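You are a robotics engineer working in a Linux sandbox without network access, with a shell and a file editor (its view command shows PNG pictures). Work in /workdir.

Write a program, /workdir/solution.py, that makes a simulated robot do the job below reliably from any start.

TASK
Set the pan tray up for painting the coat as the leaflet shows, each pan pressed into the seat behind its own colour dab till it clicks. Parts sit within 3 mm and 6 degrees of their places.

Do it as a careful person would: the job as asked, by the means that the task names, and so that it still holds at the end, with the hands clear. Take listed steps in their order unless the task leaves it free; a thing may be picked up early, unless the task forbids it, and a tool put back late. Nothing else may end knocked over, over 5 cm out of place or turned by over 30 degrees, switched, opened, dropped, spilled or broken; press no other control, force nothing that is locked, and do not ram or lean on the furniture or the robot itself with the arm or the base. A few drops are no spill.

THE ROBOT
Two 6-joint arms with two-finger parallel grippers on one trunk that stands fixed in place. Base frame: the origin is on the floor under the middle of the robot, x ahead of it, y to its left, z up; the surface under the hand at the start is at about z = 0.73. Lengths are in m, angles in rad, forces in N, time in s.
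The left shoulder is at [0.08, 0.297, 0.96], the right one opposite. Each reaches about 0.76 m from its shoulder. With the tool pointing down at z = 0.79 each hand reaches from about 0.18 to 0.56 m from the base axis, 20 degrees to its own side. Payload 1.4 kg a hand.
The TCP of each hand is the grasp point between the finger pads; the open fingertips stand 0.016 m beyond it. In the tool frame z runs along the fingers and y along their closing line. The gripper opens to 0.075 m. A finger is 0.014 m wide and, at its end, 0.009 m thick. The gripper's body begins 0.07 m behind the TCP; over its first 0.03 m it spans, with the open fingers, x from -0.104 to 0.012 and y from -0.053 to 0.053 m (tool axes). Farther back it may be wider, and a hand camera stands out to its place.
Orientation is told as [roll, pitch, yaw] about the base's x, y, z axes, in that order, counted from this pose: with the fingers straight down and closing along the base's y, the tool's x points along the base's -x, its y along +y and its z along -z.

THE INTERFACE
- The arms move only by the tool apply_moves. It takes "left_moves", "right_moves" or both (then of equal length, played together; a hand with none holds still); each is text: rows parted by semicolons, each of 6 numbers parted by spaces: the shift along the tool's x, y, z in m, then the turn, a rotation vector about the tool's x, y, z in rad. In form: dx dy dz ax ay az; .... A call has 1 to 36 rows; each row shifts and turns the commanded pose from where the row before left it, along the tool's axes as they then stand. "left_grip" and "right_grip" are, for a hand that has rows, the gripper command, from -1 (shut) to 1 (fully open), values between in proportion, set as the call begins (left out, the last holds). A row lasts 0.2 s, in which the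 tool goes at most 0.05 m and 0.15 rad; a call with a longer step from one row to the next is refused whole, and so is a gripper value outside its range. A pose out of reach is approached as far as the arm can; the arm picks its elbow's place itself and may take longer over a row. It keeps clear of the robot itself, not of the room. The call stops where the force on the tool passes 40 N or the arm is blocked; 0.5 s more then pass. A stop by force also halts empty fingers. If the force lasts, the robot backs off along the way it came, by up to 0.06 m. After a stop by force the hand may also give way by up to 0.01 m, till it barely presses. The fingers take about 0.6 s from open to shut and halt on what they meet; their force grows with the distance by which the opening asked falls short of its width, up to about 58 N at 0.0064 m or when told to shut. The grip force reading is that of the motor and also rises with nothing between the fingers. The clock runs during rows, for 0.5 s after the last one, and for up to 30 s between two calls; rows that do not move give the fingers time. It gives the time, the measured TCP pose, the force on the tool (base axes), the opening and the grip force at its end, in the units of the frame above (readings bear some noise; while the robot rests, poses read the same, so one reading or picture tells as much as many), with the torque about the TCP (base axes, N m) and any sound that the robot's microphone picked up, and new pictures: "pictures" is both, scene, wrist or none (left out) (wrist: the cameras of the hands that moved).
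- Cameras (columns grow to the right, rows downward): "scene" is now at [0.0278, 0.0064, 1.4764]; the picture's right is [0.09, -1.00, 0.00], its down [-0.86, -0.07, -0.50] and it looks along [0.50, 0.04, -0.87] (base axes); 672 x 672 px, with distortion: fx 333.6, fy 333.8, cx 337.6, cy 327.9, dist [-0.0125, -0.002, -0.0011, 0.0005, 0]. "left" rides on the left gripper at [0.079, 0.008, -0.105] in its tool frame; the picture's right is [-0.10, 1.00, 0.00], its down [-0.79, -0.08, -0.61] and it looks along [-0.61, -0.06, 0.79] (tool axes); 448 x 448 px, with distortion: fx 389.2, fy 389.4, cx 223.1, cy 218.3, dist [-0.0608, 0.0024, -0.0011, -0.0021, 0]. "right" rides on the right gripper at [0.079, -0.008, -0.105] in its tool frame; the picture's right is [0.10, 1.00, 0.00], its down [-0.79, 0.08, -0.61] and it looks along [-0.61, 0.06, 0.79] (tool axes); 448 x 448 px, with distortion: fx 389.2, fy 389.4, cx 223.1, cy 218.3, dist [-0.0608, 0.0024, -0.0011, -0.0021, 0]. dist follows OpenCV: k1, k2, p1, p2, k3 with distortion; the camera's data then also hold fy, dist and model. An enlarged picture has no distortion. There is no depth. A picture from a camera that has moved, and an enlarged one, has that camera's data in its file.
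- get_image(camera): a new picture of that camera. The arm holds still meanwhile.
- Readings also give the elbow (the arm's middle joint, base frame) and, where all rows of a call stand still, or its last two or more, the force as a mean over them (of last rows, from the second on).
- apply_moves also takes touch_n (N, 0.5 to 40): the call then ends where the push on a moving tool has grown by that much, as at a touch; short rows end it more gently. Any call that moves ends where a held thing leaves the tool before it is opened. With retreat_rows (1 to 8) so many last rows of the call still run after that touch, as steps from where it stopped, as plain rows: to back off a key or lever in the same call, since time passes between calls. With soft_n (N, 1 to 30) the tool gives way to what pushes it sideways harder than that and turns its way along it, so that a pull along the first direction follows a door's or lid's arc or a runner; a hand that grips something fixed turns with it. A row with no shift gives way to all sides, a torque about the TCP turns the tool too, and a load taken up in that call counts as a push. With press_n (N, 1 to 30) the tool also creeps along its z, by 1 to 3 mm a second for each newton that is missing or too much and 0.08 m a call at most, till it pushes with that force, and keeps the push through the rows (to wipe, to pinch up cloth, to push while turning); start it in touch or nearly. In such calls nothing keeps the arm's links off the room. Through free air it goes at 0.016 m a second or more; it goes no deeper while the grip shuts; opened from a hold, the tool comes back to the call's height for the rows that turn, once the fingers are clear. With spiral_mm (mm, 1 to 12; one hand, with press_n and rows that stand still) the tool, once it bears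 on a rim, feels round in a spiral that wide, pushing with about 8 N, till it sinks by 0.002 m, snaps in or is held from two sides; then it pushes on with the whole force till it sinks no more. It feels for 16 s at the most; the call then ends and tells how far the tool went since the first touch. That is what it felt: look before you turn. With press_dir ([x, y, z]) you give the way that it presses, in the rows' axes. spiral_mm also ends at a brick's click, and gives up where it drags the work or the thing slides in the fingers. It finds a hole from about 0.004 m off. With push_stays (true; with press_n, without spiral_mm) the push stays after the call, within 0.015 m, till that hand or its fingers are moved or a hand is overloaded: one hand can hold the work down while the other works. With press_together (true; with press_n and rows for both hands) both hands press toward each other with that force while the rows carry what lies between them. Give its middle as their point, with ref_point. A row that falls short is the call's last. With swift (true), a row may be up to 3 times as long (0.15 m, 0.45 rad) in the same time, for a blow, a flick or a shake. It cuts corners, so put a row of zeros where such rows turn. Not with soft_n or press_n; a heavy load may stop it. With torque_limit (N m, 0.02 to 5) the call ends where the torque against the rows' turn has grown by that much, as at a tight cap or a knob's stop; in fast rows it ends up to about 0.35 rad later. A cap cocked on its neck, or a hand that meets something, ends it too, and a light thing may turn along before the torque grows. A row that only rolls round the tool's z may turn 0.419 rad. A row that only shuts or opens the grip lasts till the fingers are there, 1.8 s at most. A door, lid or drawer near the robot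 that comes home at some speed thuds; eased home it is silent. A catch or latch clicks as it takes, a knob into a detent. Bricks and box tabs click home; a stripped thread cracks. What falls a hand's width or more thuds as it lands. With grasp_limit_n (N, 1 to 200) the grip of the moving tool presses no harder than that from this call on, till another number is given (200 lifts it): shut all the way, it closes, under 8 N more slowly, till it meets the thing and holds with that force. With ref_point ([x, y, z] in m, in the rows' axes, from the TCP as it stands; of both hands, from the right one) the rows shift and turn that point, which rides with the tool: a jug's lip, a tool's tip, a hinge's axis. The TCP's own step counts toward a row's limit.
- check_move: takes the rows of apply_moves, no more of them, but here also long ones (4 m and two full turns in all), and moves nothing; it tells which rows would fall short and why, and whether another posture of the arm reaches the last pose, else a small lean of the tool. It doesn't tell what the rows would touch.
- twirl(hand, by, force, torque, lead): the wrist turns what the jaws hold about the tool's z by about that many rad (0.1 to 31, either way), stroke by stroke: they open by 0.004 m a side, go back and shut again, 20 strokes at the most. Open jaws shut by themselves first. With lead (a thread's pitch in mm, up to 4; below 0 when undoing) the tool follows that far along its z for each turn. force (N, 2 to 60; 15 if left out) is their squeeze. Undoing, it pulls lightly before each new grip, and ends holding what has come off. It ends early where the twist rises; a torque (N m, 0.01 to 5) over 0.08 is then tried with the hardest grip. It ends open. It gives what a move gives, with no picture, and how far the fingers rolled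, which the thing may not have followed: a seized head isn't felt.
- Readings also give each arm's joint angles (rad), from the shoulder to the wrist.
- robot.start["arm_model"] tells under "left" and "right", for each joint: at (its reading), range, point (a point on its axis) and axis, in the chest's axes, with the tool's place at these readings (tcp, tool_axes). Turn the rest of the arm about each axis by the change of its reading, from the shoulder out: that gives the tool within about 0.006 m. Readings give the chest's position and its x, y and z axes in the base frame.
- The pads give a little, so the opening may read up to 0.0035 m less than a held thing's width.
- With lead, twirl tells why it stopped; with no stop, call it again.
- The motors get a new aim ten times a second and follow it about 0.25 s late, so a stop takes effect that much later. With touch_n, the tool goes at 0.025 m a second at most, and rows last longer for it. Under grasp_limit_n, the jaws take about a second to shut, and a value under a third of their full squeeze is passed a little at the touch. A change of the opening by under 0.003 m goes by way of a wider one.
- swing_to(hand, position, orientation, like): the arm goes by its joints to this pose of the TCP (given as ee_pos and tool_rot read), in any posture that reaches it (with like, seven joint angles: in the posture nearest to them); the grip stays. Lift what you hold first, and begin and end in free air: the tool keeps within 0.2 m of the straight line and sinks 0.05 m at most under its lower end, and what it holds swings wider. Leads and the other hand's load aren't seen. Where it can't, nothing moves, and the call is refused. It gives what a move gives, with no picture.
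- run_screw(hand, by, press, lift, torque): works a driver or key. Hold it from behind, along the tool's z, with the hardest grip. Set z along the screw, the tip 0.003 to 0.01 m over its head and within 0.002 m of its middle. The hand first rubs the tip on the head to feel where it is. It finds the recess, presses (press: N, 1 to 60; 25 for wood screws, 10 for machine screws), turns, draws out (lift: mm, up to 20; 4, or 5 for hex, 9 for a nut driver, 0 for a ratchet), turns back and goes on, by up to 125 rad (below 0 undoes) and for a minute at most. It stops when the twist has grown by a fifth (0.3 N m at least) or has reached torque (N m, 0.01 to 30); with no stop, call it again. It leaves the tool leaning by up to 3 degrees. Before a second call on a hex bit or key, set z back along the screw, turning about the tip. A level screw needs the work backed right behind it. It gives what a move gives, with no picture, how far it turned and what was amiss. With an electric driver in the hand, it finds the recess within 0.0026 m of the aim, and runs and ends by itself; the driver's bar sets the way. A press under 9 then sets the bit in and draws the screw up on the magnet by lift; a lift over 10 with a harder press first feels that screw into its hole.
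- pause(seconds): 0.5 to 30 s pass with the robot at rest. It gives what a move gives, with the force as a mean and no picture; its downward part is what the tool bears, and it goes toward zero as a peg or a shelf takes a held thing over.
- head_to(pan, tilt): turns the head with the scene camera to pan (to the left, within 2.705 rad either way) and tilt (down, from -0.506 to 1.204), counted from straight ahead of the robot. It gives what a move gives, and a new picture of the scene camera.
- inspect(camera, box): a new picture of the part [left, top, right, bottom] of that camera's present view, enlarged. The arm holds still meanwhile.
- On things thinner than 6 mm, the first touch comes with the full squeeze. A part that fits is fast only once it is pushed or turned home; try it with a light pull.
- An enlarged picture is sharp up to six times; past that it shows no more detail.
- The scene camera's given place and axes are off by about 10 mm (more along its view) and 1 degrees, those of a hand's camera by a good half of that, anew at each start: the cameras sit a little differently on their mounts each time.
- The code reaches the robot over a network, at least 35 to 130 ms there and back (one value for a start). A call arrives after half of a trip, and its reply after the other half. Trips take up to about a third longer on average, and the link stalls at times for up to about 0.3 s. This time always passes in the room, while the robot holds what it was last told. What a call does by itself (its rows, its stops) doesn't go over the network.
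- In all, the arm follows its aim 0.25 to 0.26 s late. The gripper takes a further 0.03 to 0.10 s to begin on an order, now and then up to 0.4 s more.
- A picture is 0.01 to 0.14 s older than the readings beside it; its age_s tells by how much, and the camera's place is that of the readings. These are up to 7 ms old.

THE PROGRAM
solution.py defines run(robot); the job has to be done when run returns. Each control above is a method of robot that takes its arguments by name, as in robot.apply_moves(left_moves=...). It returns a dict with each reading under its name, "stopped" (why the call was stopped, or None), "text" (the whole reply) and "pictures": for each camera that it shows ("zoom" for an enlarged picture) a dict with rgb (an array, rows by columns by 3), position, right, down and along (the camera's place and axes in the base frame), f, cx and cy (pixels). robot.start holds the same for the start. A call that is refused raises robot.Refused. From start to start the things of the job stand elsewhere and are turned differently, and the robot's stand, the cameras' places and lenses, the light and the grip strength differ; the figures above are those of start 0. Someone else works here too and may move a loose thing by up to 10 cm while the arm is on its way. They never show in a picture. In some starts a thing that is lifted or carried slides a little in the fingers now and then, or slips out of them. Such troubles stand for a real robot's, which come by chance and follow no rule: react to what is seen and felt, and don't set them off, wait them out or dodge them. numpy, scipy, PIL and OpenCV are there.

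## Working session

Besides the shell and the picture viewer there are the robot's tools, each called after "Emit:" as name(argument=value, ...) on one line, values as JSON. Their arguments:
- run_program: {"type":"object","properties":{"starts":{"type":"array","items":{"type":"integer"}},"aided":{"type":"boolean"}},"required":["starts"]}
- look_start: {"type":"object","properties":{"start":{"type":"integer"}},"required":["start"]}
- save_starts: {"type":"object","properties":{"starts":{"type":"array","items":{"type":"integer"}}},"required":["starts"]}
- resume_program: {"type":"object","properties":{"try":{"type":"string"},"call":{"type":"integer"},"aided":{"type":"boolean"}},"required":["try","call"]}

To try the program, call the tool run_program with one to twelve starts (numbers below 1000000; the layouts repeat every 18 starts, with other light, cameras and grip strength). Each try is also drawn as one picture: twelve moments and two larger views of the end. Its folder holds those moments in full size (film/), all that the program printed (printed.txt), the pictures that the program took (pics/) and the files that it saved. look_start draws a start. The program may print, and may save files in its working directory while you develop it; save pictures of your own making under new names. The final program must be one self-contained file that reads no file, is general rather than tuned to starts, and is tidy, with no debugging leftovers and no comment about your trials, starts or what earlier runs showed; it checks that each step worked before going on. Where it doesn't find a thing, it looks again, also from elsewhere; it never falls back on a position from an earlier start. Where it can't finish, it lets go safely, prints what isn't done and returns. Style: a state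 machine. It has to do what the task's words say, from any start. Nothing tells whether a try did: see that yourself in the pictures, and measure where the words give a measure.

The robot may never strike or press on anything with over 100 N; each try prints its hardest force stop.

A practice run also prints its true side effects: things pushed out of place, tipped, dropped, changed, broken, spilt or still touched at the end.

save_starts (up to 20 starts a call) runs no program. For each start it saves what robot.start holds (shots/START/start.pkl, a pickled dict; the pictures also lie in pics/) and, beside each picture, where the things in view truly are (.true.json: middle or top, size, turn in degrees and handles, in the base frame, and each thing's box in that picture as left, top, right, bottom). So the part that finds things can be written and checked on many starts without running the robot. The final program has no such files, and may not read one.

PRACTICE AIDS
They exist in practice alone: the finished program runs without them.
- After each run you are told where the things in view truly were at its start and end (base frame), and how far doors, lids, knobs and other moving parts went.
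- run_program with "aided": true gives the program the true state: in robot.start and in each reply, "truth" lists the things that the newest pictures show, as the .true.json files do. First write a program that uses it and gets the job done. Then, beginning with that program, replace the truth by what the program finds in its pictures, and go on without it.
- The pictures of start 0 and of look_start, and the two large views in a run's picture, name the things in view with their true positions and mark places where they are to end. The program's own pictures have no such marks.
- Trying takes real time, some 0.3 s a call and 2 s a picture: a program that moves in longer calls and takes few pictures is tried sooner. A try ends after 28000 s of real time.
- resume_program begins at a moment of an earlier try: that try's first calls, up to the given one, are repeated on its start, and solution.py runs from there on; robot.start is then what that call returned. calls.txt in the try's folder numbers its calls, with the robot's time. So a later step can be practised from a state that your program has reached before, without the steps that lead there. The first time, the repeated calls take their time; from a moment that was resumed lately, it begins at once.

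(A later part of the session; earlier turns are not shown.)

```bash
cd /workdir; cat src/p2*
```

```text
# ------------------------------------------------------------------ the things and their places

MAT_TOP, MAT_THICKNESS = 738.0, 8.0
PLATE = 11.0                                # the tray's floor over the mat
SEATS = [(x, 108.0 - 37 * k) for x in (68.0, 4.0) for k in range(5)]    # the back row first
DAB_BEFORE_SEAT = 27.5
RINGS = [(67.9, -98.1), (7.9, -98.1), (-60.1, -98.1)]
SLOT, FIXED_REST = (-64.2, 52.1), (-64.2, -21.9)
NOTCH, NOTCH_FLOOR = 14.0, 16.0
BRUSH_MIDDLE = 24.1
# Blocks in the frame of the tray or the mat: x, y, half length, half width, top.
ON_TRAY = [(0, 0, 100, 135, PLATE), (*SEATS[2], 21, 91, PLATE + 3.5), (*SEATS[7], 21, 91, PLATE + 3.5),
           (4, -98, 88, 30, PLATE + 4.7), (*SLOT, 30.6, 8, PLATE + 5.6), (*FIXED_REST, 27, 4, PLATE + 24)]
BRUSH_STANDS = [(x, y) for x in (-124, -64) for y in (-217, -287)]
ON_MAT = [(40, -200, 260, 637, -MAT_THICKNESS), (-10, 0, 170, 350, 0), (20, -295, 31, 8, 6)]
ON_MAT += [(x, y, 12.5, 4, 8) for x, y in BRUSH_STANDS]
POSTS = [(x + side * 9, y, 3.5, 4, 16) for x, y in BRUSH_STANDS for side in (1, -1)]
# Lightness and chroma against the mat.
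WHITE, STEEL, BLACK = (0.9, 0.01, 0.03, -0.04), (-0.2, 0.04, 0.01, -0.05), (-0.8, 0.03, 0, -0.03)
TEAL, BLUE, YELLOW = (0.1, -0.15, 0.1, 0.05), (-0.3, -0.3, -0.14, 0.44), (0.15, 0.75, 0.42, -1.17)


def add_rest(shape, centre):
    outer, inner = [(26.9, 11.4), (22.35, 11.4), (19.4, 7.6), (19.4, 3.6)], [(8.6, 3.6), (8.6, 7.6), (5.75, 11.4)]
    shape.slab(centre, 3.9, [(26.9, -12)] + outer + inner,
               [[(0, -12), (26.9, -12), (26.9, 3.6)], [(0, 3.6)] + inner, [(26.9, 3.6)] + outer])


def tray_shape():
    shape = Shape((100, 135, 35), step=4.0)
    walls = [(seat, 17.3, 12.45, 3.45, -1) for seat in SEATS]
    walls += [(seat, 21.0, 91.1, 3.45, 1) for seat in (SEATS[2], SEATS[7])]
    walls += [(SLOT, 27.5, 4.6, 5.6, -1), (SLOT, 30.6, 8.0, 5.6, 1)]
    for place, half_x, half_y, height, facing in walls:
        shape.frame((*place, PLATE + height), half_x, half_y)
        if half_y > 5:
            shape.frame((*place, PLATE), half_x, half_y, facing)
    for place, bore in zip(RINGS, (19.43, 19.43, 26.43)):
        for radius, facing in ((bore, -1), (bore + 3.55, 1)):
            shape.ring((*place, PLATE + 4.7), radius)
            shape.ring((*place, PLATE), radius, facing)
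    add_rest(shape, (*FIXED_REST, PLATE + 12))
    shape.frame((0, 0, PLATE - 3), 97, 132, -1, rounding=3)
    return shape


def pan_shape(painted):
    shape = Shape((17, 12, 7))
    shape.slab((0, 0, 0), 12, [(17, -3.85), (17, 7)], [])
    shape.frame((0, 0, -7), 14, 9)
    shape.solids = [hull(np.r_[corners((-17, -12, -3.85), (17, 12, 7)), corners((-14, -9, -7), (14, 9, 7))])]
    if painted:
        shape.frame((0, 0, 7.1), 15.55, 10.55)
    shape.skin = np.array([(x, y, 7.0) for x in (-11, 0, 11) for y in (-6, 0, 6)])
    shape.same.append(spin(Z, 180))
    shape.stances += [spin(X, 90), spin(X, 180), spin(Y, 90)]
    return shape


def rest_shape():
    shape = Shape((27, 4, 12))
    add_rest(shape, (0, 0, 0))
    shape.skin = np.array([(x, 0, z) for x in range(-24, 25, 8) for z in (-6, 2)], float)
    shape.same.append(spin(Z, 180))
    shape.stances += [spin(X, 90), spin(X, 180)]
    return shape


def brush_shape():
    shape = Shape((80, 5, 5))
    butt = [(-77 - 3 * np.cos(angle), 3.1 * np.sin(angle)) for angle in np.linspace(0, np.pi / 2, 9)]
    shape.turned(X, butt + [(-58, 4.93), (40, 4.93), (59, 3.7), (66, 4), (79, 0.8)])
    for station, radius in ((40, 5), (59.5, 3.7)):
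        hoop = circle((0, 0, station), radius, 20)[:, ::-1]
        for a, b in zip(hoop, np.roll(hoop, 1, axis=0)):
            shape.path([a, b], (a + b) * (0, 1, 1) / (2 * radius))
    shape.solids = [hull(corners((-76, -3, -3), (76, 3, 3)))]
    shape.skin = np.outer(np.arange(-76, 40, 6), X)
    shape.same = [spin(X, roll + flip) for flip in (0, 180) for roll in (0, 10, -10, 20, -20)]
    return shape


def stands_shape():
    shape = Shape()
    horn = [(11.85, 0), (11.85, 15.5), (8.2, 15.5), (5.4, 11.6), (5.4, 8)]
    for x, y in BRUSH_STANDS:
        shape.slab((x, y, 0), 3.9, horn, [[(0, 0), (11.85, 0), (11.85, 8)], horn])
    return shape


def hand_shape(opening):
    """The fingers and the gripper's body in the tool frame."""
    shape = Shape()
    for side in (1, -1):
        def spot(x, out, z):
            return x, side * (opening / 2 + out), z
        shape.path([spot(8.2, 1.67, 11.2), spot(8.4, 6.18, -15.1), spot(8.6, 22.57, -54.9)])
        if opening > 60:
            shape.path([spot(-2.8, -1.46, 11.2), spot(-41.1, 0.95, -28.9)])
        levels = [[spot(x, out, z) for x in (8.5, back) for out in (inner, outer)] for z, back, inner, outer
                  in ((15, -3, -1, 1.5), (-15, -28, 0, 6.2), (-70, -80, 0, 29))]
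        shape.solids += [hull(levels[0] + levels[1]), hull(levels[1] + levels[2])]
    shape.solids.append(hull(corners((-104, -53, -100), (10, 53, -66))))
    return shape


TRAY, REST, BRUSH = tray_shape(), rest_shape(), brush_shape()
PAN, BLANK_PAN = pan_shape(True), pan_shape(False)      # white paint makes no edge in its pan
DIPPER, DISH = Cup(19, 30, 1.5, 2, (18.75, 14.05)), Cup(26, 18, 3.15, 4, (24.4, 7.4))
STANDS = stands_shape()
MAT = Shape((170, 350, 0), step=6.0)
MAT.frame((-10, 0, 0), 170, 350)
TRAY_ON_MAT = Shape(step=8.0)               # as much as a picture of the whole table shows
TRAY_ON_MAT.frame((-10, 0, 0), 170, 350)
TRAY_ON_MAT.frame((0, 0, PLATE - 2), 100, 135)
LEAFLET = Shape((4, 210, 150), step=5.0)    # from the middle of its foot, z up along the sheet
LEAFLET.path([(0, 210, 120), (0, 210, 0), (0, -210, 0), (0, -210, 120)])
LEAFLET_SLANT = 25.0
```

```bash
cd /workdir; cat src/p3*
```

```text
# ------------------------------------------------------------------------------------ vision

class View:
    """A picture with its camera: pose in the world, lens, and the things that block its sight."""

    def __init__(self, picture, camera=None):
        self.rgb = picture["rgb"]
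        self.smooth = cv2.GaussianBlur(self.rgb.astype(np.float32), (0, 0), 0.6)
        self.size = np.array(self.rgb.shape[1::-1])
        self.focal = np.array([picture["f"], picture.get("fy", picture["f"])])
        self.centre = np.array([picture["cx"], picture["cy"]])
        self.lens = picture.get("dist", np.zeros(5))
        u, _, v = np.linalg.svd(np.c_[picture["right"], picture["down"], picture["along"]])
        self.told = pose(1000 * np.array(picture["position"]), u @ v)
        self.camera = self.told if camera is None else camera
        self.blocks = []                    # (pose in the camera's frame, shape)
        self.strokes = None
        self.grey = np.full(3, 98.0)

    def hide(self, things):
        """Tells which things, as (pose, shape), may block the sight from now on."""
        self.blocks = [(inv(self.camera) @ T, shape) for T, shape in things]

    def project(self, points):
        local = (points - self.camera[:3, 3]) @ self.camera[:3, :3]
        flat = local[..., :2] / np.maximum(local[..., 2:], 10)
        if self.lens.any():
            k1, k2, p1, p2, k3 = self.lens
            r = np.minimum((flat * flat).sum(-1, keepdims=True), 2.5)
            flat = flat * (1 + r * (k1 + r * (k2 + r * k3)) + 2 * flat @ [[p2], [p1]]) + r * (p2, p1)
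        return flat * self.focal + self.centre

    def slopes(self, points):
        """Pixels per mm that points move in the picture along each world axis."""
        axes = self.camera[:3, :3].T
        local = ((points - self.camera[:3, 3]) @ axes.T)[..., None]
        depth = np.maximum(local[..., 2:, :], 10)
        return self.focal[:, None] * (axes[:2] - local[..., :2, :] / depth * axes[2]) / depth

    def shows(self, points, border=4):
        """Which world points lie in the picture and are not behind a known thing."""
        pixels = self.project(points)
        clear = ((pixels >= border) & (pixels < self.size - 1 - border)).all(1)
        for T, shape in self.blocks:
            back = inv(self.camera @ T)
            clear[clear] = ~hidden(apply(back, points[clear]), inv(T)[:3, 3], shape.solids, 1.0)
        return clear

    def outline(self, shape, T, whole=False):
        """The edges of a shape that show: own-frame points, pixels and normals in the picture."""
        eye = (inv(T) @ self.camera)[:3, 3]
        points, tangents = shape.seen_from(eye)
        if not whole:
            clear = self.shows(apply(T, points))
            points, tangents = points[clear], tangents[clear]
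        pixels = self.project(apply(T, points))
        along = self.project(apply(T, points + 0.1 * tangents)) - pixels
        normals = along[:, ::-1] * (-1, 1) / (norm(along, axis=1)[:, None] + 1e-12)
        # An edge that runs away from the eye keeps fewer of its points.
        broadside = norm(np.cross(tangents, eye - points), axis=1) / norm(eye - points, axis=1)
        kept = np.diff(np.cumsum(np.minimum(1.2 * broadside, 1)).astype(int), prepend=0) > 0
        return points[kept], pixels[kept], normals[kept]

    def share(self, shape, T):
        """How much of a shape's outline the picture shows."""
        return self.shows(apply(T, self.outline(shape, T, whole=True)[0])).mean()

    def sample(self, pixels, image=None):
        pixels = np.asarray(pixels, np.float32)
        return cv2.remap(self.smooth if image is None else image, pixels[..., 0], pixels[..., 1],
                         cv2.INTER_CUBIC, borderMode=cv2.BORDER_REPLICATE)

    def colour(self, points):
        return np.median(self.sample(self.project(points)[None])[0], axis=0)

    def tones(self, colours):
        """Lightness and chroma against the mat's colour, which cancels the light."""
        ratio = np.log(np.maximum(colours, 4) / self.grey)
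        return np.concatenate([ratio.mean(-1, keepdims=True), ratio - ratio.mean(-1, keepdims=True)], -1)

    def erase(self, shape, T):
        """Takes a thing that is accounted for out of the search for others."""
        pixels = np.round(self.outline(shape, T)[1] / 2 - 0.25).astype(np.int32)
        for strokes in self.stroke_maps() if len(pixels) else []:
            if len(shape.skin):
                cv2.fillConvexPoly(strokes, cv2.convexHull(pixels), -0.05)
            for pixel in pixels:
                cv2.circle(strokes, pixel, 1, 0, -1)

    def edges_near(self, pixels, normals, reach):
        """For each pixel, how far along its normal the likeliest edge lies, and how sure it is."""
        steps = np.arange(-reach - 1, reach + 1.01, 0.5)
        across = pixels[:, None] + normals[:, None] * steps[:, None]
        along = normals[:, None, ::-1] * (-1, 1)
        profile = sum(self.sample(across + k * along) for k in (-2, -1, 0, 1, 2)) / 5
        rise = norm(profile[:, 2:] - profile[:, :-2], axis=2) / np.sqrt(3)
        before, peak, after = rise[:, :-2], rise[:, 1:-1], rise[:, 2:]
        merit = np.sqrt(peak) * np.exp(-0.5 * (steps[2:-2] / (0.6 * reach)) ** 2)
        merit *= (peak >= before) & (peak > after) & (peak > 1.5)
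        best = np.arange(len(pixels)), merit.argmax(1)
        bend = np.minimum(before[best] - 2 * peak[best] + after[best], -1e-6)
        offset = steps[2:-2][best[1]] + np.clip((before[best] - after[best]) / bend / 4, -.5, .5)
        return offset, (merit[best] > 0) * np.minimum(peak[best] / 6, 1)

    def stroke_maps(self):
        """How much each spot looks like an edge, at half size, for eight directions of the normal."""
        if self.strokes is None:
            dx, dy = (cv2.Sobel(self.smooth, cv2.CV_32F, *d) / 8 for d in ((1, 0), (0, 1)))
            xx, xy, yy = (dx * dx).mean(2), (dx * dy).mean(2), (dy * dy).mean(2)
            total = xx + yy + 1e-3
            self.strokes = []
            for angle in np.arange(8) * np.pi / 8:
                cos, sin = float(np.cos(angle)), float(np.sin(angle))
                share = (xx * cos ** 2 + 2 * xy * cos * sin + yy * sin ** 2) / total
                stroke = halved(total / (total + 16) * share * share * share)
                near, wide = (cv2.GaussianBlur(stroke, (0, 0), blur) for blur in (0.6, 4))
                self.strokes.append(near - 0.7 * wide)
        return self.strokes


def halved(image):
    return cv2.resize(image, None, fx=0.5, fy=0.5, interpolation=cv2.INTER_AREA)


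def directions(normals):
    """Which of the eight stroke maps suits each normal."""
    return np.round(np.arctan2(normals[:, 1], normals[:, 0]) * 8 / np.pi).astype(int) % 8


def window_mean(maps, pixels, reach):
    """The mean, over pixels and their half-size maps, of the square windows round them."""
    total = np.zeros((2 * reach + 1, 2 * reach + 1), np.float32)
    for image, (u, v) in zip(maps, (np.round(pixels / 2 - 0.25).astype(int) - reach).tolist()):
        piece = image[max(v, 0):max(v + 2 * reach + 1, 0), max(u, 0):max(u + 2 * reach + 1, 0)]
        top, left = max(-v, 0), max(-u, 0)
        total[top:top + piece.shape[0], left:left + piece.shape[1]] += piece
    return total / max(len(pixels), 1)


def slide(view, shape, T, reach, depth=1.0, tint=None, count=1):
    """Slides a shape's outline over the picture by up to reach mm: the best (merit, pose) pairs.

    depth weighs a change of height against a level shift; tint is a map of the shape's colour.
    """
    points, pixels, normals = view.outline(shape, T, whole=tint is not None)
    if len(pixels) < 12:
        return []
    every = slice(None, None, len(pixels) // (200 if tint is None else 70) + 1)
    middle = norm(pixels - pixels.mean(0), axis=1).argmin()
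    anchor = apply(T, points[[middle]])[0]
    scale = norm(view.slopes(anchor)) / 2.8
    radius = int(reach * scale) + 1
    merit = window_mean([view.stroke_maps()[way] for way in directions(normals[every])], pixels[every], radius)
    if tint is not None:
        spots = view.project(apply(T, shape.skin))
        merit += 0.25 * window_mean([tint] * len(spots), spots, radius)
    found = []
    for _ in range(count):
        _, best, _, at = cv2.minMaxLoc(merit)
        cv2.circle(merit, at, int(8 * scale), -1, -1)
        point, target = anchor.copy(), pixels[middle] + 2 * (np.array(at) - radius)
        for _ in range(2):
            slopes = view.slopes(point)
            loose = (slopes * (1, 1, depth ** 2 + 1e-4)).T
            point += loose @ np.linalg.solve(slopes @ loose, target - view.project(point))
        found.append((best, pose(point - anchor, np.eye(3)) @ T))
    return found


def fit(views, shape, T, spread, prior=None, reaches=(5, 4, 3, 2, 1.5, 1.5), frame=np.eye(3)):
    """Draws a shape's edges onto those in the pictures, held to a prior pose by its spread.

    Gives the pose, the share of its edges that the pictures bear out, and the pose's spread.
    """
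    prior = T if prior is None else prior
    axes = np.kron(np.eye(2), frame) / spread
    stiffness = axes @ axes.T
    for reach in reaches:
        pairs = []
        for view in views:
            points, pixels, normals = view.outline(shape, T)
            if len(points):
                offset, sure = view.edges_near(pixels, normals, reach)
                pairs.append((view, points, pixels + normals * offset[:, None], normals, sure))
        if sum(len(pair[1]) for pair in pairs) < 12:
            return T, 0.0, np.array(spread, float)
        sure = np.concatenate([pair[4] for pair in pairs])
        for _ in range(3):
            rows, misses = [], []
            for view, points, targets, normals, _ in pairs:
                world = apply(T, points)
                pull = np.einsum("pi,pij->pj", normals, view.slopes(world))
                rows.append(np.c_[pull, np.radians(np.cross(world - T[:3, 3], pull))])
                misses.append(((targets - view.project(world)) * normals).sum(1))
            rows, misses = np.concatenate(rows), np.concatenate(misses)
            weights = sure / (1 + (misses / (0.4 * reach)) ** 2) ** 2
            knowledge = rows.T @ (rows * weights[:, None]) + stiffness
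            T = moved(T, np.linalg.solve(knowledge, rows.T @ (weights * misses)
                                         + stiffness @ gap(T, prior)))
    support = np.mean(sure / (1 + (misses / 1.0) ** 4))
    return T, support, np.sqrt(np.diag(inv(knowledge)))


def swarm_search(view, shape, T, spread, frame):
    """A few poses round T whose edges lie on those of the picture: a swarm of poses closes in on them."""
    points, _, normals = view.outline(shape, T)
    if len(points) < 12:
        return []
    every = slice(None, None, len(points) // 100 + 1)
    points, ways = points[every], directions(normals[every])
    middle = apply(T, points.mean(0)[None])[0]
    random = np.random.default_rng(0)
    swarm = np.zeros((1, 6))
    for count, scatter, blur, kept in ((4000, 1.0, 2.0, 80), (25, 0.3, 1.2, 50), (25, 0.12, 0.6, 30), (25, 0.05, 0.3, 150)):
        swarm = (swarm[:, None] + scatter * random.standard_normal((len(swarm), count, 6))).reshape(-1, 6)
        steps = (swarm * spread).reshape(-1, 2, 3) @ frame.T
        poses = np.tile(np.eye(4), (len(swarm), 1, 1))
        poses[:, :3, :3] = Rotation.from_rotvec(steps[:, 1], degrees=True).as_matrix()
        poses[:, :3, 3] = middle + steps[:, 0] - poses[:, :3, :3] @ middle
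        poses = poses @ T
        maps = np.array([cv2.GaussianBlur(strokes, (0, 0), blur) for strokes in view.stroke_maps()])
        cells = (view.project(apply(poses, points)) / 2 + 0.25).clip(0, view.size / 2 - 1).astype(int)
        merit = maps[ways, cells[..., 1], cells[..., 0]].mean(1)
        best = np.argsort(0.004 * merit.max() * (swarm ** 2).sum(1) - merit)[:kept]
        swarm, poses = swarm[best], poses[best]
    found = []
    for T in poses:
        if len(found) < 3 and all(norm(gap(T, other)) > 2 for other in found):
            found.append(T)
    return found


def locate(view, shape, prior, spread, frame=np.eye(3), enough=0.88):
    """Like fit, for a shape that may lie some way off. The spread counts along the axes of frame."""
    def likelihood(result):
        return result[1] - 0.006 * norm(gap(prior, result[0]) @ np.kron(np.eye(2), frame) / spread) ** 2

    best = fit([view], shape, prior, spread, frame=frame)
    for centre, share in ((prior, 1.0), (None, 0.3)):
        if best[1] < enough:
            starts = swarm_search(view, shape, best[0] if centre is None else centre, share * np.array(spread), frame)
            best = max([best] + [fit([view], shape, T, spread, prior, frame=frame) for T in starts], key=likelihood)
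    return best


def unlike(tones, tone):
    """How far tones lie from a thing's own, in units of what light and gloss can do to it."""
    chroma = norm(tones[..., 1:] - tone[1:], axis=-1) / (0.06 + 0.25 * norm(tone[1:]))
    return np.hypot(chroma, (tones[..., 0] - tone[0]) / 0.5)
```

```bash
cd /workdir; cat src/p4*
```

```text
# ------------------------------------------------------------------------------- the work place

TIPS = np.array([pose()] + [pose(turn=axis * angle) for axis in circle((0, 0, 0), 1, 12) for angle in range(4, 33, 4)])


class Part:
    """A loose thing: how it looks, where it lies (T, None while unknown) and where it belongs."""

    def __init__(self, name, shape, tone, seat, depth):
        self.name, self.shape, self.tone = name, shape, np.array(tone)
        self.look = BLANK_PAN if shape is PAN and unlike(self.tone, np.array(WHITE)) < 1.5 else shape
        self.seat = seat                    # its place in the tray's frame
        self.goal = None                    # and in the world
        self.depth = depth                  # how far it sinks past the rim of its seat
        self.bulk = shape.bulk() * ((1, 0, 1) if shape is BRUSH else 1)
        self.T = None
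        self.home = False
        self.clicked = self.fast = False    # a pan: whether it has clicked in, and no catch has let go since
        self.crooked = 0                    # how far it looked turned from its goal
        self.tries = self.relays = 0
        self.failed = []                    # (arm, tool pose) of the holds that did not work
        self.sought = []                    # the places where a hand's camera did not find it
        self.post = None                    # (arm, tool pose) from which it was seen in its seat

    def off_goal(self, T):
        """The least shift and turn that take a pose of the part to its goal."""
        return gap(T, likest(self.shape, self.goal, T))

    def sits(self, T, leeway=1):
        """Whether a pose of the part is that in its seat, as near as a camera tells."""
        off = self.off_goal(T) / leeway
        return norm(off[:2]) < 1.8 and abs(off[2]) < 2.8 and norm(off[3:]) < 3.8


def likest(shape, T, other):
    """Among the poses that look the same as T, the one turned least from another."""
    if shape.round or shape is BRUSH:
        turn = (inv(T) @ other)[:3, :3]
        a, b = (0, 1) if shape.round else (1, 2)
        return T @ spin(shape.axis, np.degrees(np.arctan2(turn[b, a] - turn[a, b], turn[a, a] + turn[b, b])))
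    return max((T @ same for same in shape.same), key=lambda S: np.sum(S[:3, :3] * other[:3, :3]))


def levelled(shape, T):
    """The nearest pose in which a shape lies flat."""
    if shape is BRUSH:
        return pose(T[:3, 3], Z * np.degrees(np.arctan2(T[1, 0], T[0, 0])))
    up = T[2, :3]
    if shape.round:
        flat = Z * np.sign(up[2]) if abs(up[2]) > 0.7 else up * (1, 1, 0)
    else:
        flat = np.where(abs(up) == abs(up).max(), up, 0)
    turn = Rotation.align_vectors([Z], [T[:3, :3] @ flat / norm(flat)])[0]
    return pose(T[:3, 3], turn.as_matrix() @ T[:3, :3])


def attitudes(shape, tumbled):
    """The turns in which a search tries a shape."""
    if shape is BRUSH:
        return [] if tumbled else [spin(Z, yaw) for yaw in range(2, 362, 4)]
    if shape.round and not tumbled:
        return [pose()] + [spin(Z, yaw) @ spin(X, 20) for yaw in range(0, 360, 45)]
    return [spin(Z, yaw) @ stance for stance in (shape.stances[1:] if tumbled else shape.stances[:1])
            for yaw in range(0, 360 if abs(stance[2, 2]) < 0.5 else 1 if shape.round else 180, 15)]


class World:
    """The tray, the leaflet and the parts, as the cameras have found them."""

    def __init__(self, tray, leaflet, dabs):
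        self.mat, self.tray, self.leaflet = tray, None, leaflet

        def part(name, shape, tone, place, floor, depth, yaw=0):
            return Part(name, shape, tone, pose((*place, floor + shape.half[2]), Z * yaw), depth)

        self.parts = [part(f"pan {k % 5 + 1} of the {('back', 'front')[k // 5]} row", PAN, dab, seat, PLATE, 3.5)
                      for k, (seat, dab) in enumerate(zip(SEATS, dabs))]
        self.parts += [part(f"{name} dipper", DIPPER, STEEL, ring, PLATE, 4.7)
                       for name, ring in zip(("back", "front"), RINGS)]
        self.parts += [part("mixing dish", DISH, TEAL, RINGS[2], PLATE, 4.7),
                       part("brush rest", REST, BLACK, SLOT, PLATE, 5.6)]
        self.parts += [part(f"{name} brush", BRUSH, tone, (SLOT[0] + side * NOTCH, BRUSH_MIDDLE),
                            PLATE + NOTCH_FLOOR, 5, 90)
                       for name, tone, side in (("blue", BLUE, 1), ("yellow", YELLOW, -1))]
        self.put_tray(tray)

    def put_tray(self, tray):
        """Notes where the tray is, with the seats and what sits in them."""
        self.tray = tray
        for part in self.parts:
            part.goal = tray @ part.seat
            if part.home:
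                part.T = part.goal

    def floor(self, points):
        """The height of the table, the mat or the tray under some points."""
        heights = np.full(len(points), -MAT_THICKNESS)
        for frame, blocks in ((self.mat, ON_MAT), (self.tray, ON_TRAY)):
            x, y, _ = apply(inv(frame), points).T
            for middle_x, middle_y, half_x, half_y, top in blocks:
                heights[(abs(x - middle_x) <= half_x) & (abs(y - middle_y) <= half_y) & (heights < top)] = top
        return MAT_TOP + heights

    def obstacles(self, but=None):
        """All that a hand must keep clear of, as (pose, half size, whether round); table and mat come first."""
        found = [(frame @ pose((x, y, top - 50)), (half_x, half_y, 50), False)
                 for frame, blocks in ((self.mat, ON_MAT + POSTS), (self.tray, ON_TRAY))
                 for x, y, half_x, half_y, top in blocks]
        found += [(part.T, part.shape.half, part.shape.round)
                  for part in self.parts if part is not but and part.T is not None]
        found += [(self.leaflet @ pose((30, 0, 150)), (35, 215, 160), False),
                  (self.mat @ pose((300, 540, 200)), (300, 100, 400), False),      # the shelf
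                  (pose((0, 0, 825)), (172, 430, 17), False)]                       # the robot's plate
        return found + [(pose((60, y, 930)), (62, 62, 90), True) for y in (-300, 300)]

    def misfit(self, view, part, T):
        """How little the colour seen at a pose is that of the part."""
        spots = apply(T, part.shape.skin)
        spots = spots[view.shows(spots)]
        if len(spots) < 3:
            return 1.0
        tone = view.tones(view.colour(spots))
        if part.shape is PAN and (view.camera[:3, 3] - T[:3, 3]) @ T[:3, 2] < 100:
            return 0.7 + unlike(tone, np.array(WHITE) - (0.3, 0, 0, 0)) / 2
        return unlike(tone, part.tone)

    def rise(self, part, T, footprint=1.0):
        """How far a pose, or each of a stack, must go up for the part to just touch what is under it."""
        under, points = apply(T, footprint * part.bulk), apply(T, part.bulk)
        return (self.floor(under.reshape(-1, 3)).reshape(under.shape[:-1]) - points[..., 2]).max(-1)

    def uneven(self, part, T):
        """Whether a part at this pose lies on or near a step, where it may be tipped."""
        return np.ptp(self.floor(apply(T, 1.2 * part.bulk))) > 0

    def on_tray(self, T):
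        return (abs((inv(self.tray) @ T)[:2, 3]) < TRAY.half[:2] + 10).all()

    def laid(self, part, T):
        """A pose put down on what is under it, and levelled unless it is plainly tipped."""
        flat = levelled(part.shape, T)
        T = flat if part.shape is BRUSH or norm(gap(T, flat)[3:]) < 6 else T
        return raised(T, self.rise(part, T, 0.85))

    def settle(self, view, part, T, thorough):
        """Fits a pose near T in which the part lies level or tipped over an edge: (pose, support)."""
        results = []
        for tipping in (False, True):
            S, sight = T, T[:3, 3] - view.camera[:3, 3]
            for reaches in ((4, 3, 2), (2, 1.5)):
                S = levelled(part.shape, S)
                if tipping:
                    tips = pose(S[:3, 3]) @ TIPS @ pose(turn=S[:3, :3])
                    S = tips[self.rise(part, tips).argmin()]
                footprint = 1 if tipping or part.shape is BRUSH else 0.2
                for _ in range(3):
                    S = pose(0.8 * sight * self.rise(part, S, footprint) / sight[2]) @ S
                lean = 3 if tipping else 0.3
                spread = (4, 4, 0.7, lean, lean, 8)
                S, support, _ = fit([view], part.shape, S, spread, reaches=reaches)
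            if thorough:
                S, support, _ = locate(view, part.shape, S, spread)
            results.append((S, support - 0.03 * max(self.rise(part, S, 0.75) - 2, 0)))
            if part.shape is BRUSH or support < 0.3 or not self.uneven(part, S):
                break
        return max(results, key=lambda result: result[1])

    def sightings(self, view, parts, tumbled):
        """Places in a picture where one of these parts, all of one shape, may lie."""
        shape = parts[0].shape
        tones = [part.tone for part in parts] + ([np.array(WHITE)] if tumbled and shape is PAN else [])
        seen = view.tones(halved(view.smooth))
        tint = np.max([np.exp(-unlike(seen, tone) ** 2 / 2) for tone in tones], axis=0).astype(np.float32)
        tinted = cv2.erode(tint, np.ones((2, 2))) > 0.5
        turns = [raised(turn, -apply(turn, parts[0].bulk)[:, 2].min()) for turn in attitudes(shape, tumbled)]
        rough = []
        for x, y in itertools.product(range(-150, 400, 150), range(-680, 400, 150)):
            tile = self.mat @ pose((x, y, 0))
            pixels = view.project(apply(tile, corners((-70, -70, 0), (70, 70, 20))))
            (left, top), (right, bottom) = np.clip([pixels.min(0), pixels.max(0)], 0, view.size).astype(int) // 2
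            if tinted[top:bottom, left:right].any():
                for turn in turns:
                    rough += slide(view, shape, tile @ turn, 90, 0, tint, 1 + len(parts) // 2)
        chosen = []
        for _, T in sorted(rough, key=lambda pair: -pair[0]):
            close = sum(norm(T[:3, 3] - other[:3, 3]) < 14 for other in chosen)
            if close < 3 and self.on_table(T):
                chosen.append(T)
                if len(chosen) == 3 * len(parts) + 8:
                    break

        def rated(T, thorough):
            T, support = self.settle(view, parts[0], T, thorough)
            merit = slide(view, shape, T, 0, 0, tint)[0][0]
            return (0.6 * support + 0.7 * merit) * min(1, view.share(shape, T) + 0.2), view, T

        found = [rated(slide(view, shape, T, 6, 0, tint)[0][1], False) for T in chosen]
        best = []
        for quality, _, T in sorted(found, key=lambda item: -item[0]):
            new = all(norm(gap(likest(shape, T, other), other)) > 10 for other in best)
            if new and quality > 0.45 and min(self.misfit(view, part, T) for part in parts) < 3:
                best.append(T)
        return found + [rated(T, True) for T in best[:len(parts) + 2]]

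    def on_table(self, T):
        x, y, _ = (inv(self.mat) @ T)[:3, 3]
        behind, along, _ = (inv(self.leaflet) @ T)[:3, 3]
        return -230 < x < 480 and y < 440 and not (behind > -8 and abs(along) < 225 + behind / 2)

    def follow_tray(self, views):
        """Finds the tray again, in case that it has been shifted."""
        tries = [self.tray] + [T for yaw in range(-20, 21, 4) for _, T in slide(views[0], TRAY, self.tray @ spin(Z, yaw), 120, 0)]
        T, support, _ = max((fit(views, TRAY, T, (5, 5, 0.01, 0.01, 0.01, 3)) for T in tries), key=lambda result: result[1])
        if support > 0.5 and norm(gap(self.tray, T)) > 1.5:
            self.put_tray(pose((*T[:2, 3], MAT_TOP), Z * gap(pose(), T)[5]))

    def search(self, views):
        """Looks all over the pictures for the parts whose place is not known."""
        known = [(part.shape, part.T) for part in self.parts if part.T is not None]
        for view, thing in itertools.product(views, [(TRAY, self.tray), (MAT, self.mat)] + known):
            view.erase(*thing)
        pans, dippers, others = self.parts[:10], self.parts[10:12], self.parts[12:]
        for group in [pans] + [[part] for part in others] + [dippers]:
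            found = []
            for tumbled, enough in ((False, 0.72), (True, 0.52)):
                missing = [part for part in group if part.T is None]
                if missing and (not tumbled or any(part.tries for part in missing)):
                    found += [item for view in views for item in self.sightings(view, missing, tumbled)]
                if missing:
                    self.assign(views, missing, found, enough)

    def track(self, views, part):
        """Checks that a part is still at its last place. One that was in its seat is only doubted."""
        views = [view for view in views if view.shows(apply(part.T, part.bulk)).all()]
        for view in views:
            view.hide([(other.T, other.shape) for other in self.parts if other is not part and other.T is not None])
            look = part.look.sunk(part.depth) if part.home else part.look
            T, support, _ = locate(view, look, part.T, (4, 4, 0.3, 1, 1, 3), enough=0.7)
            there = support > 0.55 and self.misfit(view, part, T) < 2.3
            view.hide([])
            if there and part.home:
                part.home = norm(part.off_goal(T)[:2]) < 2.5
            elif there:
                part.T = T
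            if there:
                return
        if views:
            part.T, part.home = part.T if part.post else None, False

    def assign(self, views, parts, found, enough):
        """Gives each part the sighting that suits it best."""
        taken = [part.T for part in self.parts if part.T is not None]
        distinct = []
        for quality, view, T in sorted(found, key=lambda item: -item[0]):
            suits = [quality - 0.03 * self.misfit(view, part, T) ** 2
                     - 0.1 * sum(norm(T[:2, 3] - place) < 15 for place in part.sought) for part in parts]
            if max(suits) > enough and all(norm(T[:3, 3] - other[:3, 3]) > 15 for other in taken):
                taken.append(T)
                distinct.append((suits, T))
        worth = np.array([suits for suits, _ in distinct]).reshape(-1, len(parts)) - enough
        for row, column in zip(*linear_sum_assignment(np.maximum(worth, 0), maximize=True)):
            if worth[row, column] > 0:
                parts[column].T = distinct[row][1]
                for view in views:
                    view.erase(parts[column].shape, parts[column].T)


def find_tray(view):
    """The tray's rough pose from a picture of the whole table, or None."""
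    rough = [pair for x in (350, 500) for y in (-100, 50, 200) for yaw in (-8, -4, 0, 4, 8)
             for pair in slide(view, TRAY_ON_MAT, pose((x, y, MAT_TOP), Z * yaw), 100, 0)]
    fits = [fit([view], TRAY_ON_MAT, T, (20, 20, 15, 1.5, 1.5, 4))
            for _, T in sorted(rough, key=lambda pair: -pair[0])[:5]]
    T, support, _ = max(fits, key=lambda result: result[1])
    return T if support > 0.45 else None


def refine_tray(views, rough):
    """The tray's pose from enlarged pictures, or None."""
    spread = (20, 20, 15, 1.5, 1.5, 2)
    starts = [T for yaw in (-3, 0, 3) for _, T in slide(views[0], TRAY, rough @ spin(Z, yaw), 80, 0)]
    T, support, _ = max((fit(views, TRAY, T, spread, reaches=(6, 4, 3, 2, 1.5, 1.5)) for T in starts),
                        key=lambda result: result[1])
    return T if support > 0.55 else None


def take_light(view, tray):
    """Notes the mat's colour in a picture."""
    spots = apply(tray, np.array([(x, y, 0) for x in range(-165, 160, 15) for y in range(-340, 341, 20)
                                  if abs(x) > 110 or abs(y) > 145]))
    spots = spots[view.shows(spots)]
    if len(spots) > 10:
        view.grey = view.colour(spots)


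def find_mount(view, mount, opening):
    """The camera's pose in the tool frame, from the fingers in its picture."""
    hand, tool = hand_shape(opening), view.camera @ inv(mount)
    starts = [T for depth in (-8, -4, 0, 4, 8) for _, T in slide(view, hand, pose(depth * view.camera[:3, 2]) @ tool, 18)]
    T, support, _ = max((fit([view], hand, T, (5, 5, 5, 0.6, 0.6, 0.6), tool, (8, 6, 4, 3, 2, 1.5)) for T in starts),
                        key=lambda result: result[1])
    return inv(T) @ view.camera


def find_leaflet(views, tray):
    rough = [pair for view in views for yaw in np.arange(-14, 15, 1.0)
             for pair in slide(view, LEAFLET, tray @ pose((220, 0, -MAT_THICKNESS), Z * yaw)
                               @ spin(Y, LEAFLET_SLANT), 90, 0, count=2)]
    starts = [T for _, T in sorted(rough, key=lambda pair: -pair[0]) if (inv(tray) @ T)[0, 3] > 175][:12]
    fits = [fit(views, LEAFLET, T, (10, 10, 0.3, 0.3, 2, 3)) for T in starts]
    return max(fits, key=lambda result: result[1])[0]


def read_dabs(view, tray):
    patch = np.array([(x - DAB_BEFORE_SEAT, y, PLATE) for x in (-1, 0, 1) for y in (-3, 0, 3, 6)])
    return [view.tones(view.colour(apply(tray, patch + (*seat, 0)))) for seat in SEATS]
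```

```bash
cd /workdir; cat src/p5*
```

```text
# ---------------------------------------------------------------------------------- the arms

SHOULDER, WRIST, LONGEST = np.array([60.0, 300, 960]), np.array([-44, 0, -166.3]), 512.0
CAMERA = np.array([79.0, 8, -105])
DOWN = np.diag([-1.0, 1, -1])
OPEN = 75.0
STILL = "0 0 0 0 0 0"


class Trouble(Exception):
    """A step did not work."""


def posture(side, T):
    """For a tool pose, or a stack: the arm's swing, its wrist's place out and up, and the wrist's angles."""
    x, y, z = np.moveaxis(T[..., :3, :3], -2, 0)
    wrist = T[..., :3, 3] + T[..., :3, :3] @ WRIST - SHOULDER * (1, side, 1)
    swing = np.arctan2(wrist[..., 1:2], wrist[..., :1])
    ahead, aside = np.cos(swing) * x + np.sin(swing) * y, np.cos(swing) * y - np.sin(swing) * x
    pitch = np.arctan2(ahead[..., 2:], z[..., 2:]) % (2 * np.pi)
    first = np.cos(pitch) * ahead - np.sin(pitch) * z
    return np.concatenate([swing, norm(wrist[..., :2], axis=-1, keepdims=True) - 20 - 74 * np.sin(pitch),
                           wrist[..., 2:] - 74 * np.cos(pitch), pitch, -np.arcsin(aside[..., 2:].clip(-1, 1)),
                           np.arctan2(-first[..., 1:2], first[..., :1])], -1)


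def tools_in(side, postures):
    """The tool poses of a stack of postures."""
    swing, out, up, pitch, yaw, roll = postures.T
    radius = out + 20 + 74 * np.sin(pitch)
    T = np.tile(np.eye(4), (len(postures), 1, 1))
    T[:, :3, :3] = (Rotation.from_euler("ZYX", np.c_[swing, pitch, yaw])
                    * Rotation.from_rotvec(np.outer(roll, Z))).as_matrix()
    T[:, :3, 3] = (np.c_[radius * np.cos(swing), radius * np.sin(swing), up + 74 * np.cos(pitch)]
                   + SHOULDER * (1, side, 1) - T[:, :3, :3] @ WRIST)
    return T


def slack(postures):
    """How far postures are from the arm's nearest limit, in degrees or, for its stretch, in mm."""
    swing, out, up, pitch, yaw, roll = np.moveaxis(postures, -1, 0)
    stretch = np.hypot(out, up)
    bend = np.arccos(((stretch ** 2 - 264 ** 2 - 252.2 ** 2) / (2 * 264 * 252.2)).clip(-1, 1))
    shoulder = np.arctan2(out, up) - np.arctan2(252.2 * np.sin(bend), 264 + 252.2 * np.cos(bend))
    elbow = bend + 0.24
    left = [1.9 - abs(swing), 1.5 + shoulder, 3.0 - elbow, 1.53 - abs(pitch - shoulder - elbow),
            1.53 - abs(yaw), 2.05 - abs(roll)]
    return np.minimum(np.degrees(np.min(left, axis=0)), LONGEST - stretch)


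def hand_cloud(opening):
    """Points over the hand in the tool frame, each with the room that it asks for."""
    points = []
    for z in (16, 12, 8, 3, -3, -9, -15, -24, -34, -45, -57, -70):
        back, thick = np.interp(-z, (-16, -8, 15, 70), (-7, -9, -28, -80)), np.interp(-z, (15, 70), (9, 29))
        points += [(x, side * (opening / 2 + out), z, max(0, -z / 20)) for side in (1, -1) for out in (0, thick)
                   for x in np.linspace(back, 7 if z > 10 else 8.5, 4)]
    points += [(x, y, z, 9) for z, half in ((-72, 53), (-105, 70)) for y in np.linspace(-half, half, 7)
               for x in np.linspace(-102, 10, 6) if z > -100 or x in (-102, 10)]
    points += [(83, y, -110, 20) for y in (-8, 8)] + [(x, 0, -112, 22) for x in (30, 55)] + [(*WRIST, 50)]
    return np.array(points, float)


def clearance(obstacles, poses, cloud, enough):
    """For each of a stack of poses, how far the cloud that it carries stays from the obstacles, up to enough."""
    points = (poses[:, :3, :3] @ cloud[:, :3].T + poses[:, :3, 3:]).transpose(1, 2, 0).astype(np.float32)
    low, high = points.min(2) - cloud[:, 3] - enough, points.max(2) + cloud[:, 3] + enough
    least = np.full(len(poses), float(enough))
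    for T, half, is_round in obstacles:
        extent = abs(T[:3, :3]) @ half
        near = ((low.T < T[:3, 3] + extent) & (high.T > T[:3, 3] - extent)).all(1)
        if near.any():
            back = inv(T).astype(np.float32)
            local = abs(np.tensordot(back[:3, :3], points[:, near], 1) + back[:3, 3, None, None])
            if is_round:
                local[0], local[1] = np.hypot(local[0], local[1]), 0
            beyond = local - np.float32(half)[:, None, None]
            distance = np.sqrt((beyond.clip(0) ** 2).sum(0)) + beyond.max(0).clip(None, 0)
            least = np.minimum(least, (distance - cloud[near, 3:]).min(0))
    return least


class Arm:
    """One arm, with what its camera has taught about where the hand truly is."""

    def __init__(self, name, start, call):
        self.name, self.call = name, call
        self.side = 1 if name == "left" else -1
        self.fixes = []                     # (posture, shift and turn from the read wrist to the true one)
        self.opening = OPEN                 # as last ordered
        self.lead = np.zeros(6)             # how far small moves have put the command ahead of the tool
        self.note(start)
        told = inv(self.read) @ View(start["pictures"][name]).told
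        self.mount = pose(CAMERA * (1, self.side, 1), told[:3, :3])
        self.rest = pose((220, 450 * self.side, 980), DOWN)

    def note(self, reply):
        turn = Rotation.from_euler("xyz", reply[self.name + "_tool_rot"]).as_matrix()
        self.read = pose(1000 * np.array(reply[self.name + "_ee_pos"]), turn @ DOWN)
        self.width = 1000 * reply[self.name + "_width"]
        self.reply = reply

    def apart(self, T):
        """How far the arm's posture at a pose is from that of each fix."""
        postures = np.reshape([fix[0] for fix in self.fixes], (-1, 6))
        return norm((postures - posture(self.side, T)) / (1, 250, 250, 1, 1, 2), axis=1)

    def error(self, T):
        weights = 1 / (self.apart(T) ** 2 + 0.02 ** 2) ** 2
        return weights @ [fix[1] for fix in self.fixes] / weights.sum() if self.fixes else np.zeros(6)

    @property
    def tool(self):
        return self.true_for(self.read)

    def true_for(self, reading):
        return moved(reading @ pose(WRIST), self.error(reading)) @ pose(-WRIST)

    def reading_for(self, T):
        reading = T
        for _ in range(3):
            reading = moved(T @ pose(WRIST), -self.error(reading)) @ pose(-WRIST)
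        return reading

    def learn(self, tool):
        """Notes where the tool truly is now."""
        self.fixes = [fix for fix, apart in zip(self.fixes, self.apart(self.read)) if apart > 0.15]
        self.fixes.append((posture(self.side, self.read), gap(self.read @ pose(WRIST), tool @ pose(WRIST))))

    def postures(self, tools):
        """The postures for true tool poses, allowing for the arm's usual error."""
        shift = np.median([fix[1][:3] for fix in self.fixes], axis=0) if self.fixes else np.zeros(3)
        return posture(self.side, pose(-shift) @ tools)

    def order(self, rows, opening=None):
        orders = {self.name + "_moves": ";".join(rows)}
        if opening is not None:
            orders[self.name + "_grip"] = float(2 * min(opening / OPEN, 1) - 1)
            self.opening = opening
        self.note(self.call("apply_moves", **orders))
        return self.reply

    def rows_through(self, readings, stride):
        rows, here = [], self.read
        for there in readings:
            step = gap(pose(), inv(here) @ there)
            count = int(max(norm(step[:3]) / stride, norm(step[3:]) / 7)) + 1
            for k in range(count):
                shift = pose(turn=-step[3:] * k / count)[:3, :3] @ step[:3] / count
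                rows.append(" ".join(f"{value:.6f}" for value in np.r_[shift / 1000, np.radians(step[3:] / count)]))
            here = there
        return rows

    def follow(self, path, stride=35, opening=None):
        """Takes the tool through a list of true poses."""
        rows = self.rows_through([self.reading_for(T) for T in path], stride)
        self.lead = np.zeros(6)
        for first in range(0, len(rows), 35):
            if self.order(rows[first:first + 35] + [STILL], opening)["stopped"]:
                raise Trouble(f"the {self.name} arm was stopped: {self.reply['stopped']}")
            opening = None

    def nudge(self, by):
        """A small move. What the soft joints leave undone of it adds to the command's lead."""
        before, lead = self.tool, self.lead
        self.follow([moved(before, by)], 10)
        self.lead = lead + by - gap(before, self.tool)

    def relax(self, left):
        """Takes the command's lead back till so much is left, so that the hand bears on little."""
        lead = norm(self.lead[:3])
        if lead > left + 2:
            self.nudge((left / lead - 1) * self.lead)

    def lift(self, height):
        """Draws the hand straight up."""
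        self.follow([moved(self.tool, np.r_[Z * height - self.lead[:3], -self.lead[3:]])], 8)

    def steer(self, T, across, upright):
        """Takes the tool to a nearby pose, and mends what the joints' friction leaves undone."""
        for step in range(14):
            miss = gap(self.tool, T)
            if norm(miss[:2]) < across and abs(miss[2]) < upright and norm(miss[3:]) < 1.2:
                return
            if norm(self.lead[:3]) > 18:
                break
            self.nudge(miss * (0.55 if norm(miss[:3]) < 5 else 0.9))
            across, upright = across + 0.03 * step, upright + 0.03 * step
        if norm(gap(self.tool, T)[:3]) > 4:
            raise Trouble(f"the {self.name} hand does not get to its aim")

    def sink(self, T, lead, force):
        """Lowers the tool along the plumb line of a pose till something clicks or bears it."""
        for _ in range(30):
            bears = -self.lead[2] > lead or self.reply[self.name + "_contact_force"][2] > force
            if bears or "snap" in str(self.reply.get("heard")):
                return
            by = 0.55 * gap(self.tool, T)
            by[2] = -2.0 if self.lead[2] > -9 else -3.0
            self.nudge(by)

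    def grip(self, opening):
        self.order([STILL], opening)

    def route(self, goal, obstacles, cloud, margin):
        """The lowest way that keeps a cloud of points clear, to a pose at or above a goal."""
        start, aim = self.read, self.reading_for(goal)
        ends = posture(self.side, np.array([start, aim]))
        turn = np.degrees(abs(ends[1] - ends[0])[[0, 3, 4, 5]].max())
        part = np.linspace(0, 1, int(max(norm(gap(start, aim)[:3]) / 22, turn / 6)) + 2)
        slope = start[2, 3] + part * (aim[2, 3] - start[2, 3])
        best = None
        for lift, pull in itertools.product(range(0, 161, 8), (0, 60, -50, 130)):
            postures = np.linspace(*ends, len(part))
            postures[:, 1] -= pull * np.sin(np.pi * part)
            postures[:, 2] += np.maximum(slope, slope.min() + lift) - tools_in(self.side, postures)[:, 2, 3]
            postures[:, 1] = np.minimum(postures[:, 1], np.sqrt(LONGEST ** 2 - postures[:, 2] ** 2))
            path = np.array([self.true_for(T) for T in tools_in(self.side, postures)])
            room = min(clearance(obstacles, path, cloud, margin).min(), margin + 2 + 2 * slack(postures)[1:].min())
            if best is None or room > best[0] + 1:
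                best = room, list(path)
            if room >= margin:
                break
        room, path = best
        if room < 0:
            raise Trouble(f"the {self.name} arm has no free way")
        lower = np.array([raised(goal, height) for height in np.linspace(path[-1][2, 3] - goal[2, 3], 0, 20)])
        clear = np.cumprod(clearance(obstacles, lower, cloud, margin) >= room).sum()
        return path + list(lower[1:clear][-1:])

    def see(self):
        return View(self.call("get_image", camera=self.name)["pictures"][self.name], self.tool @ self.mount)
```

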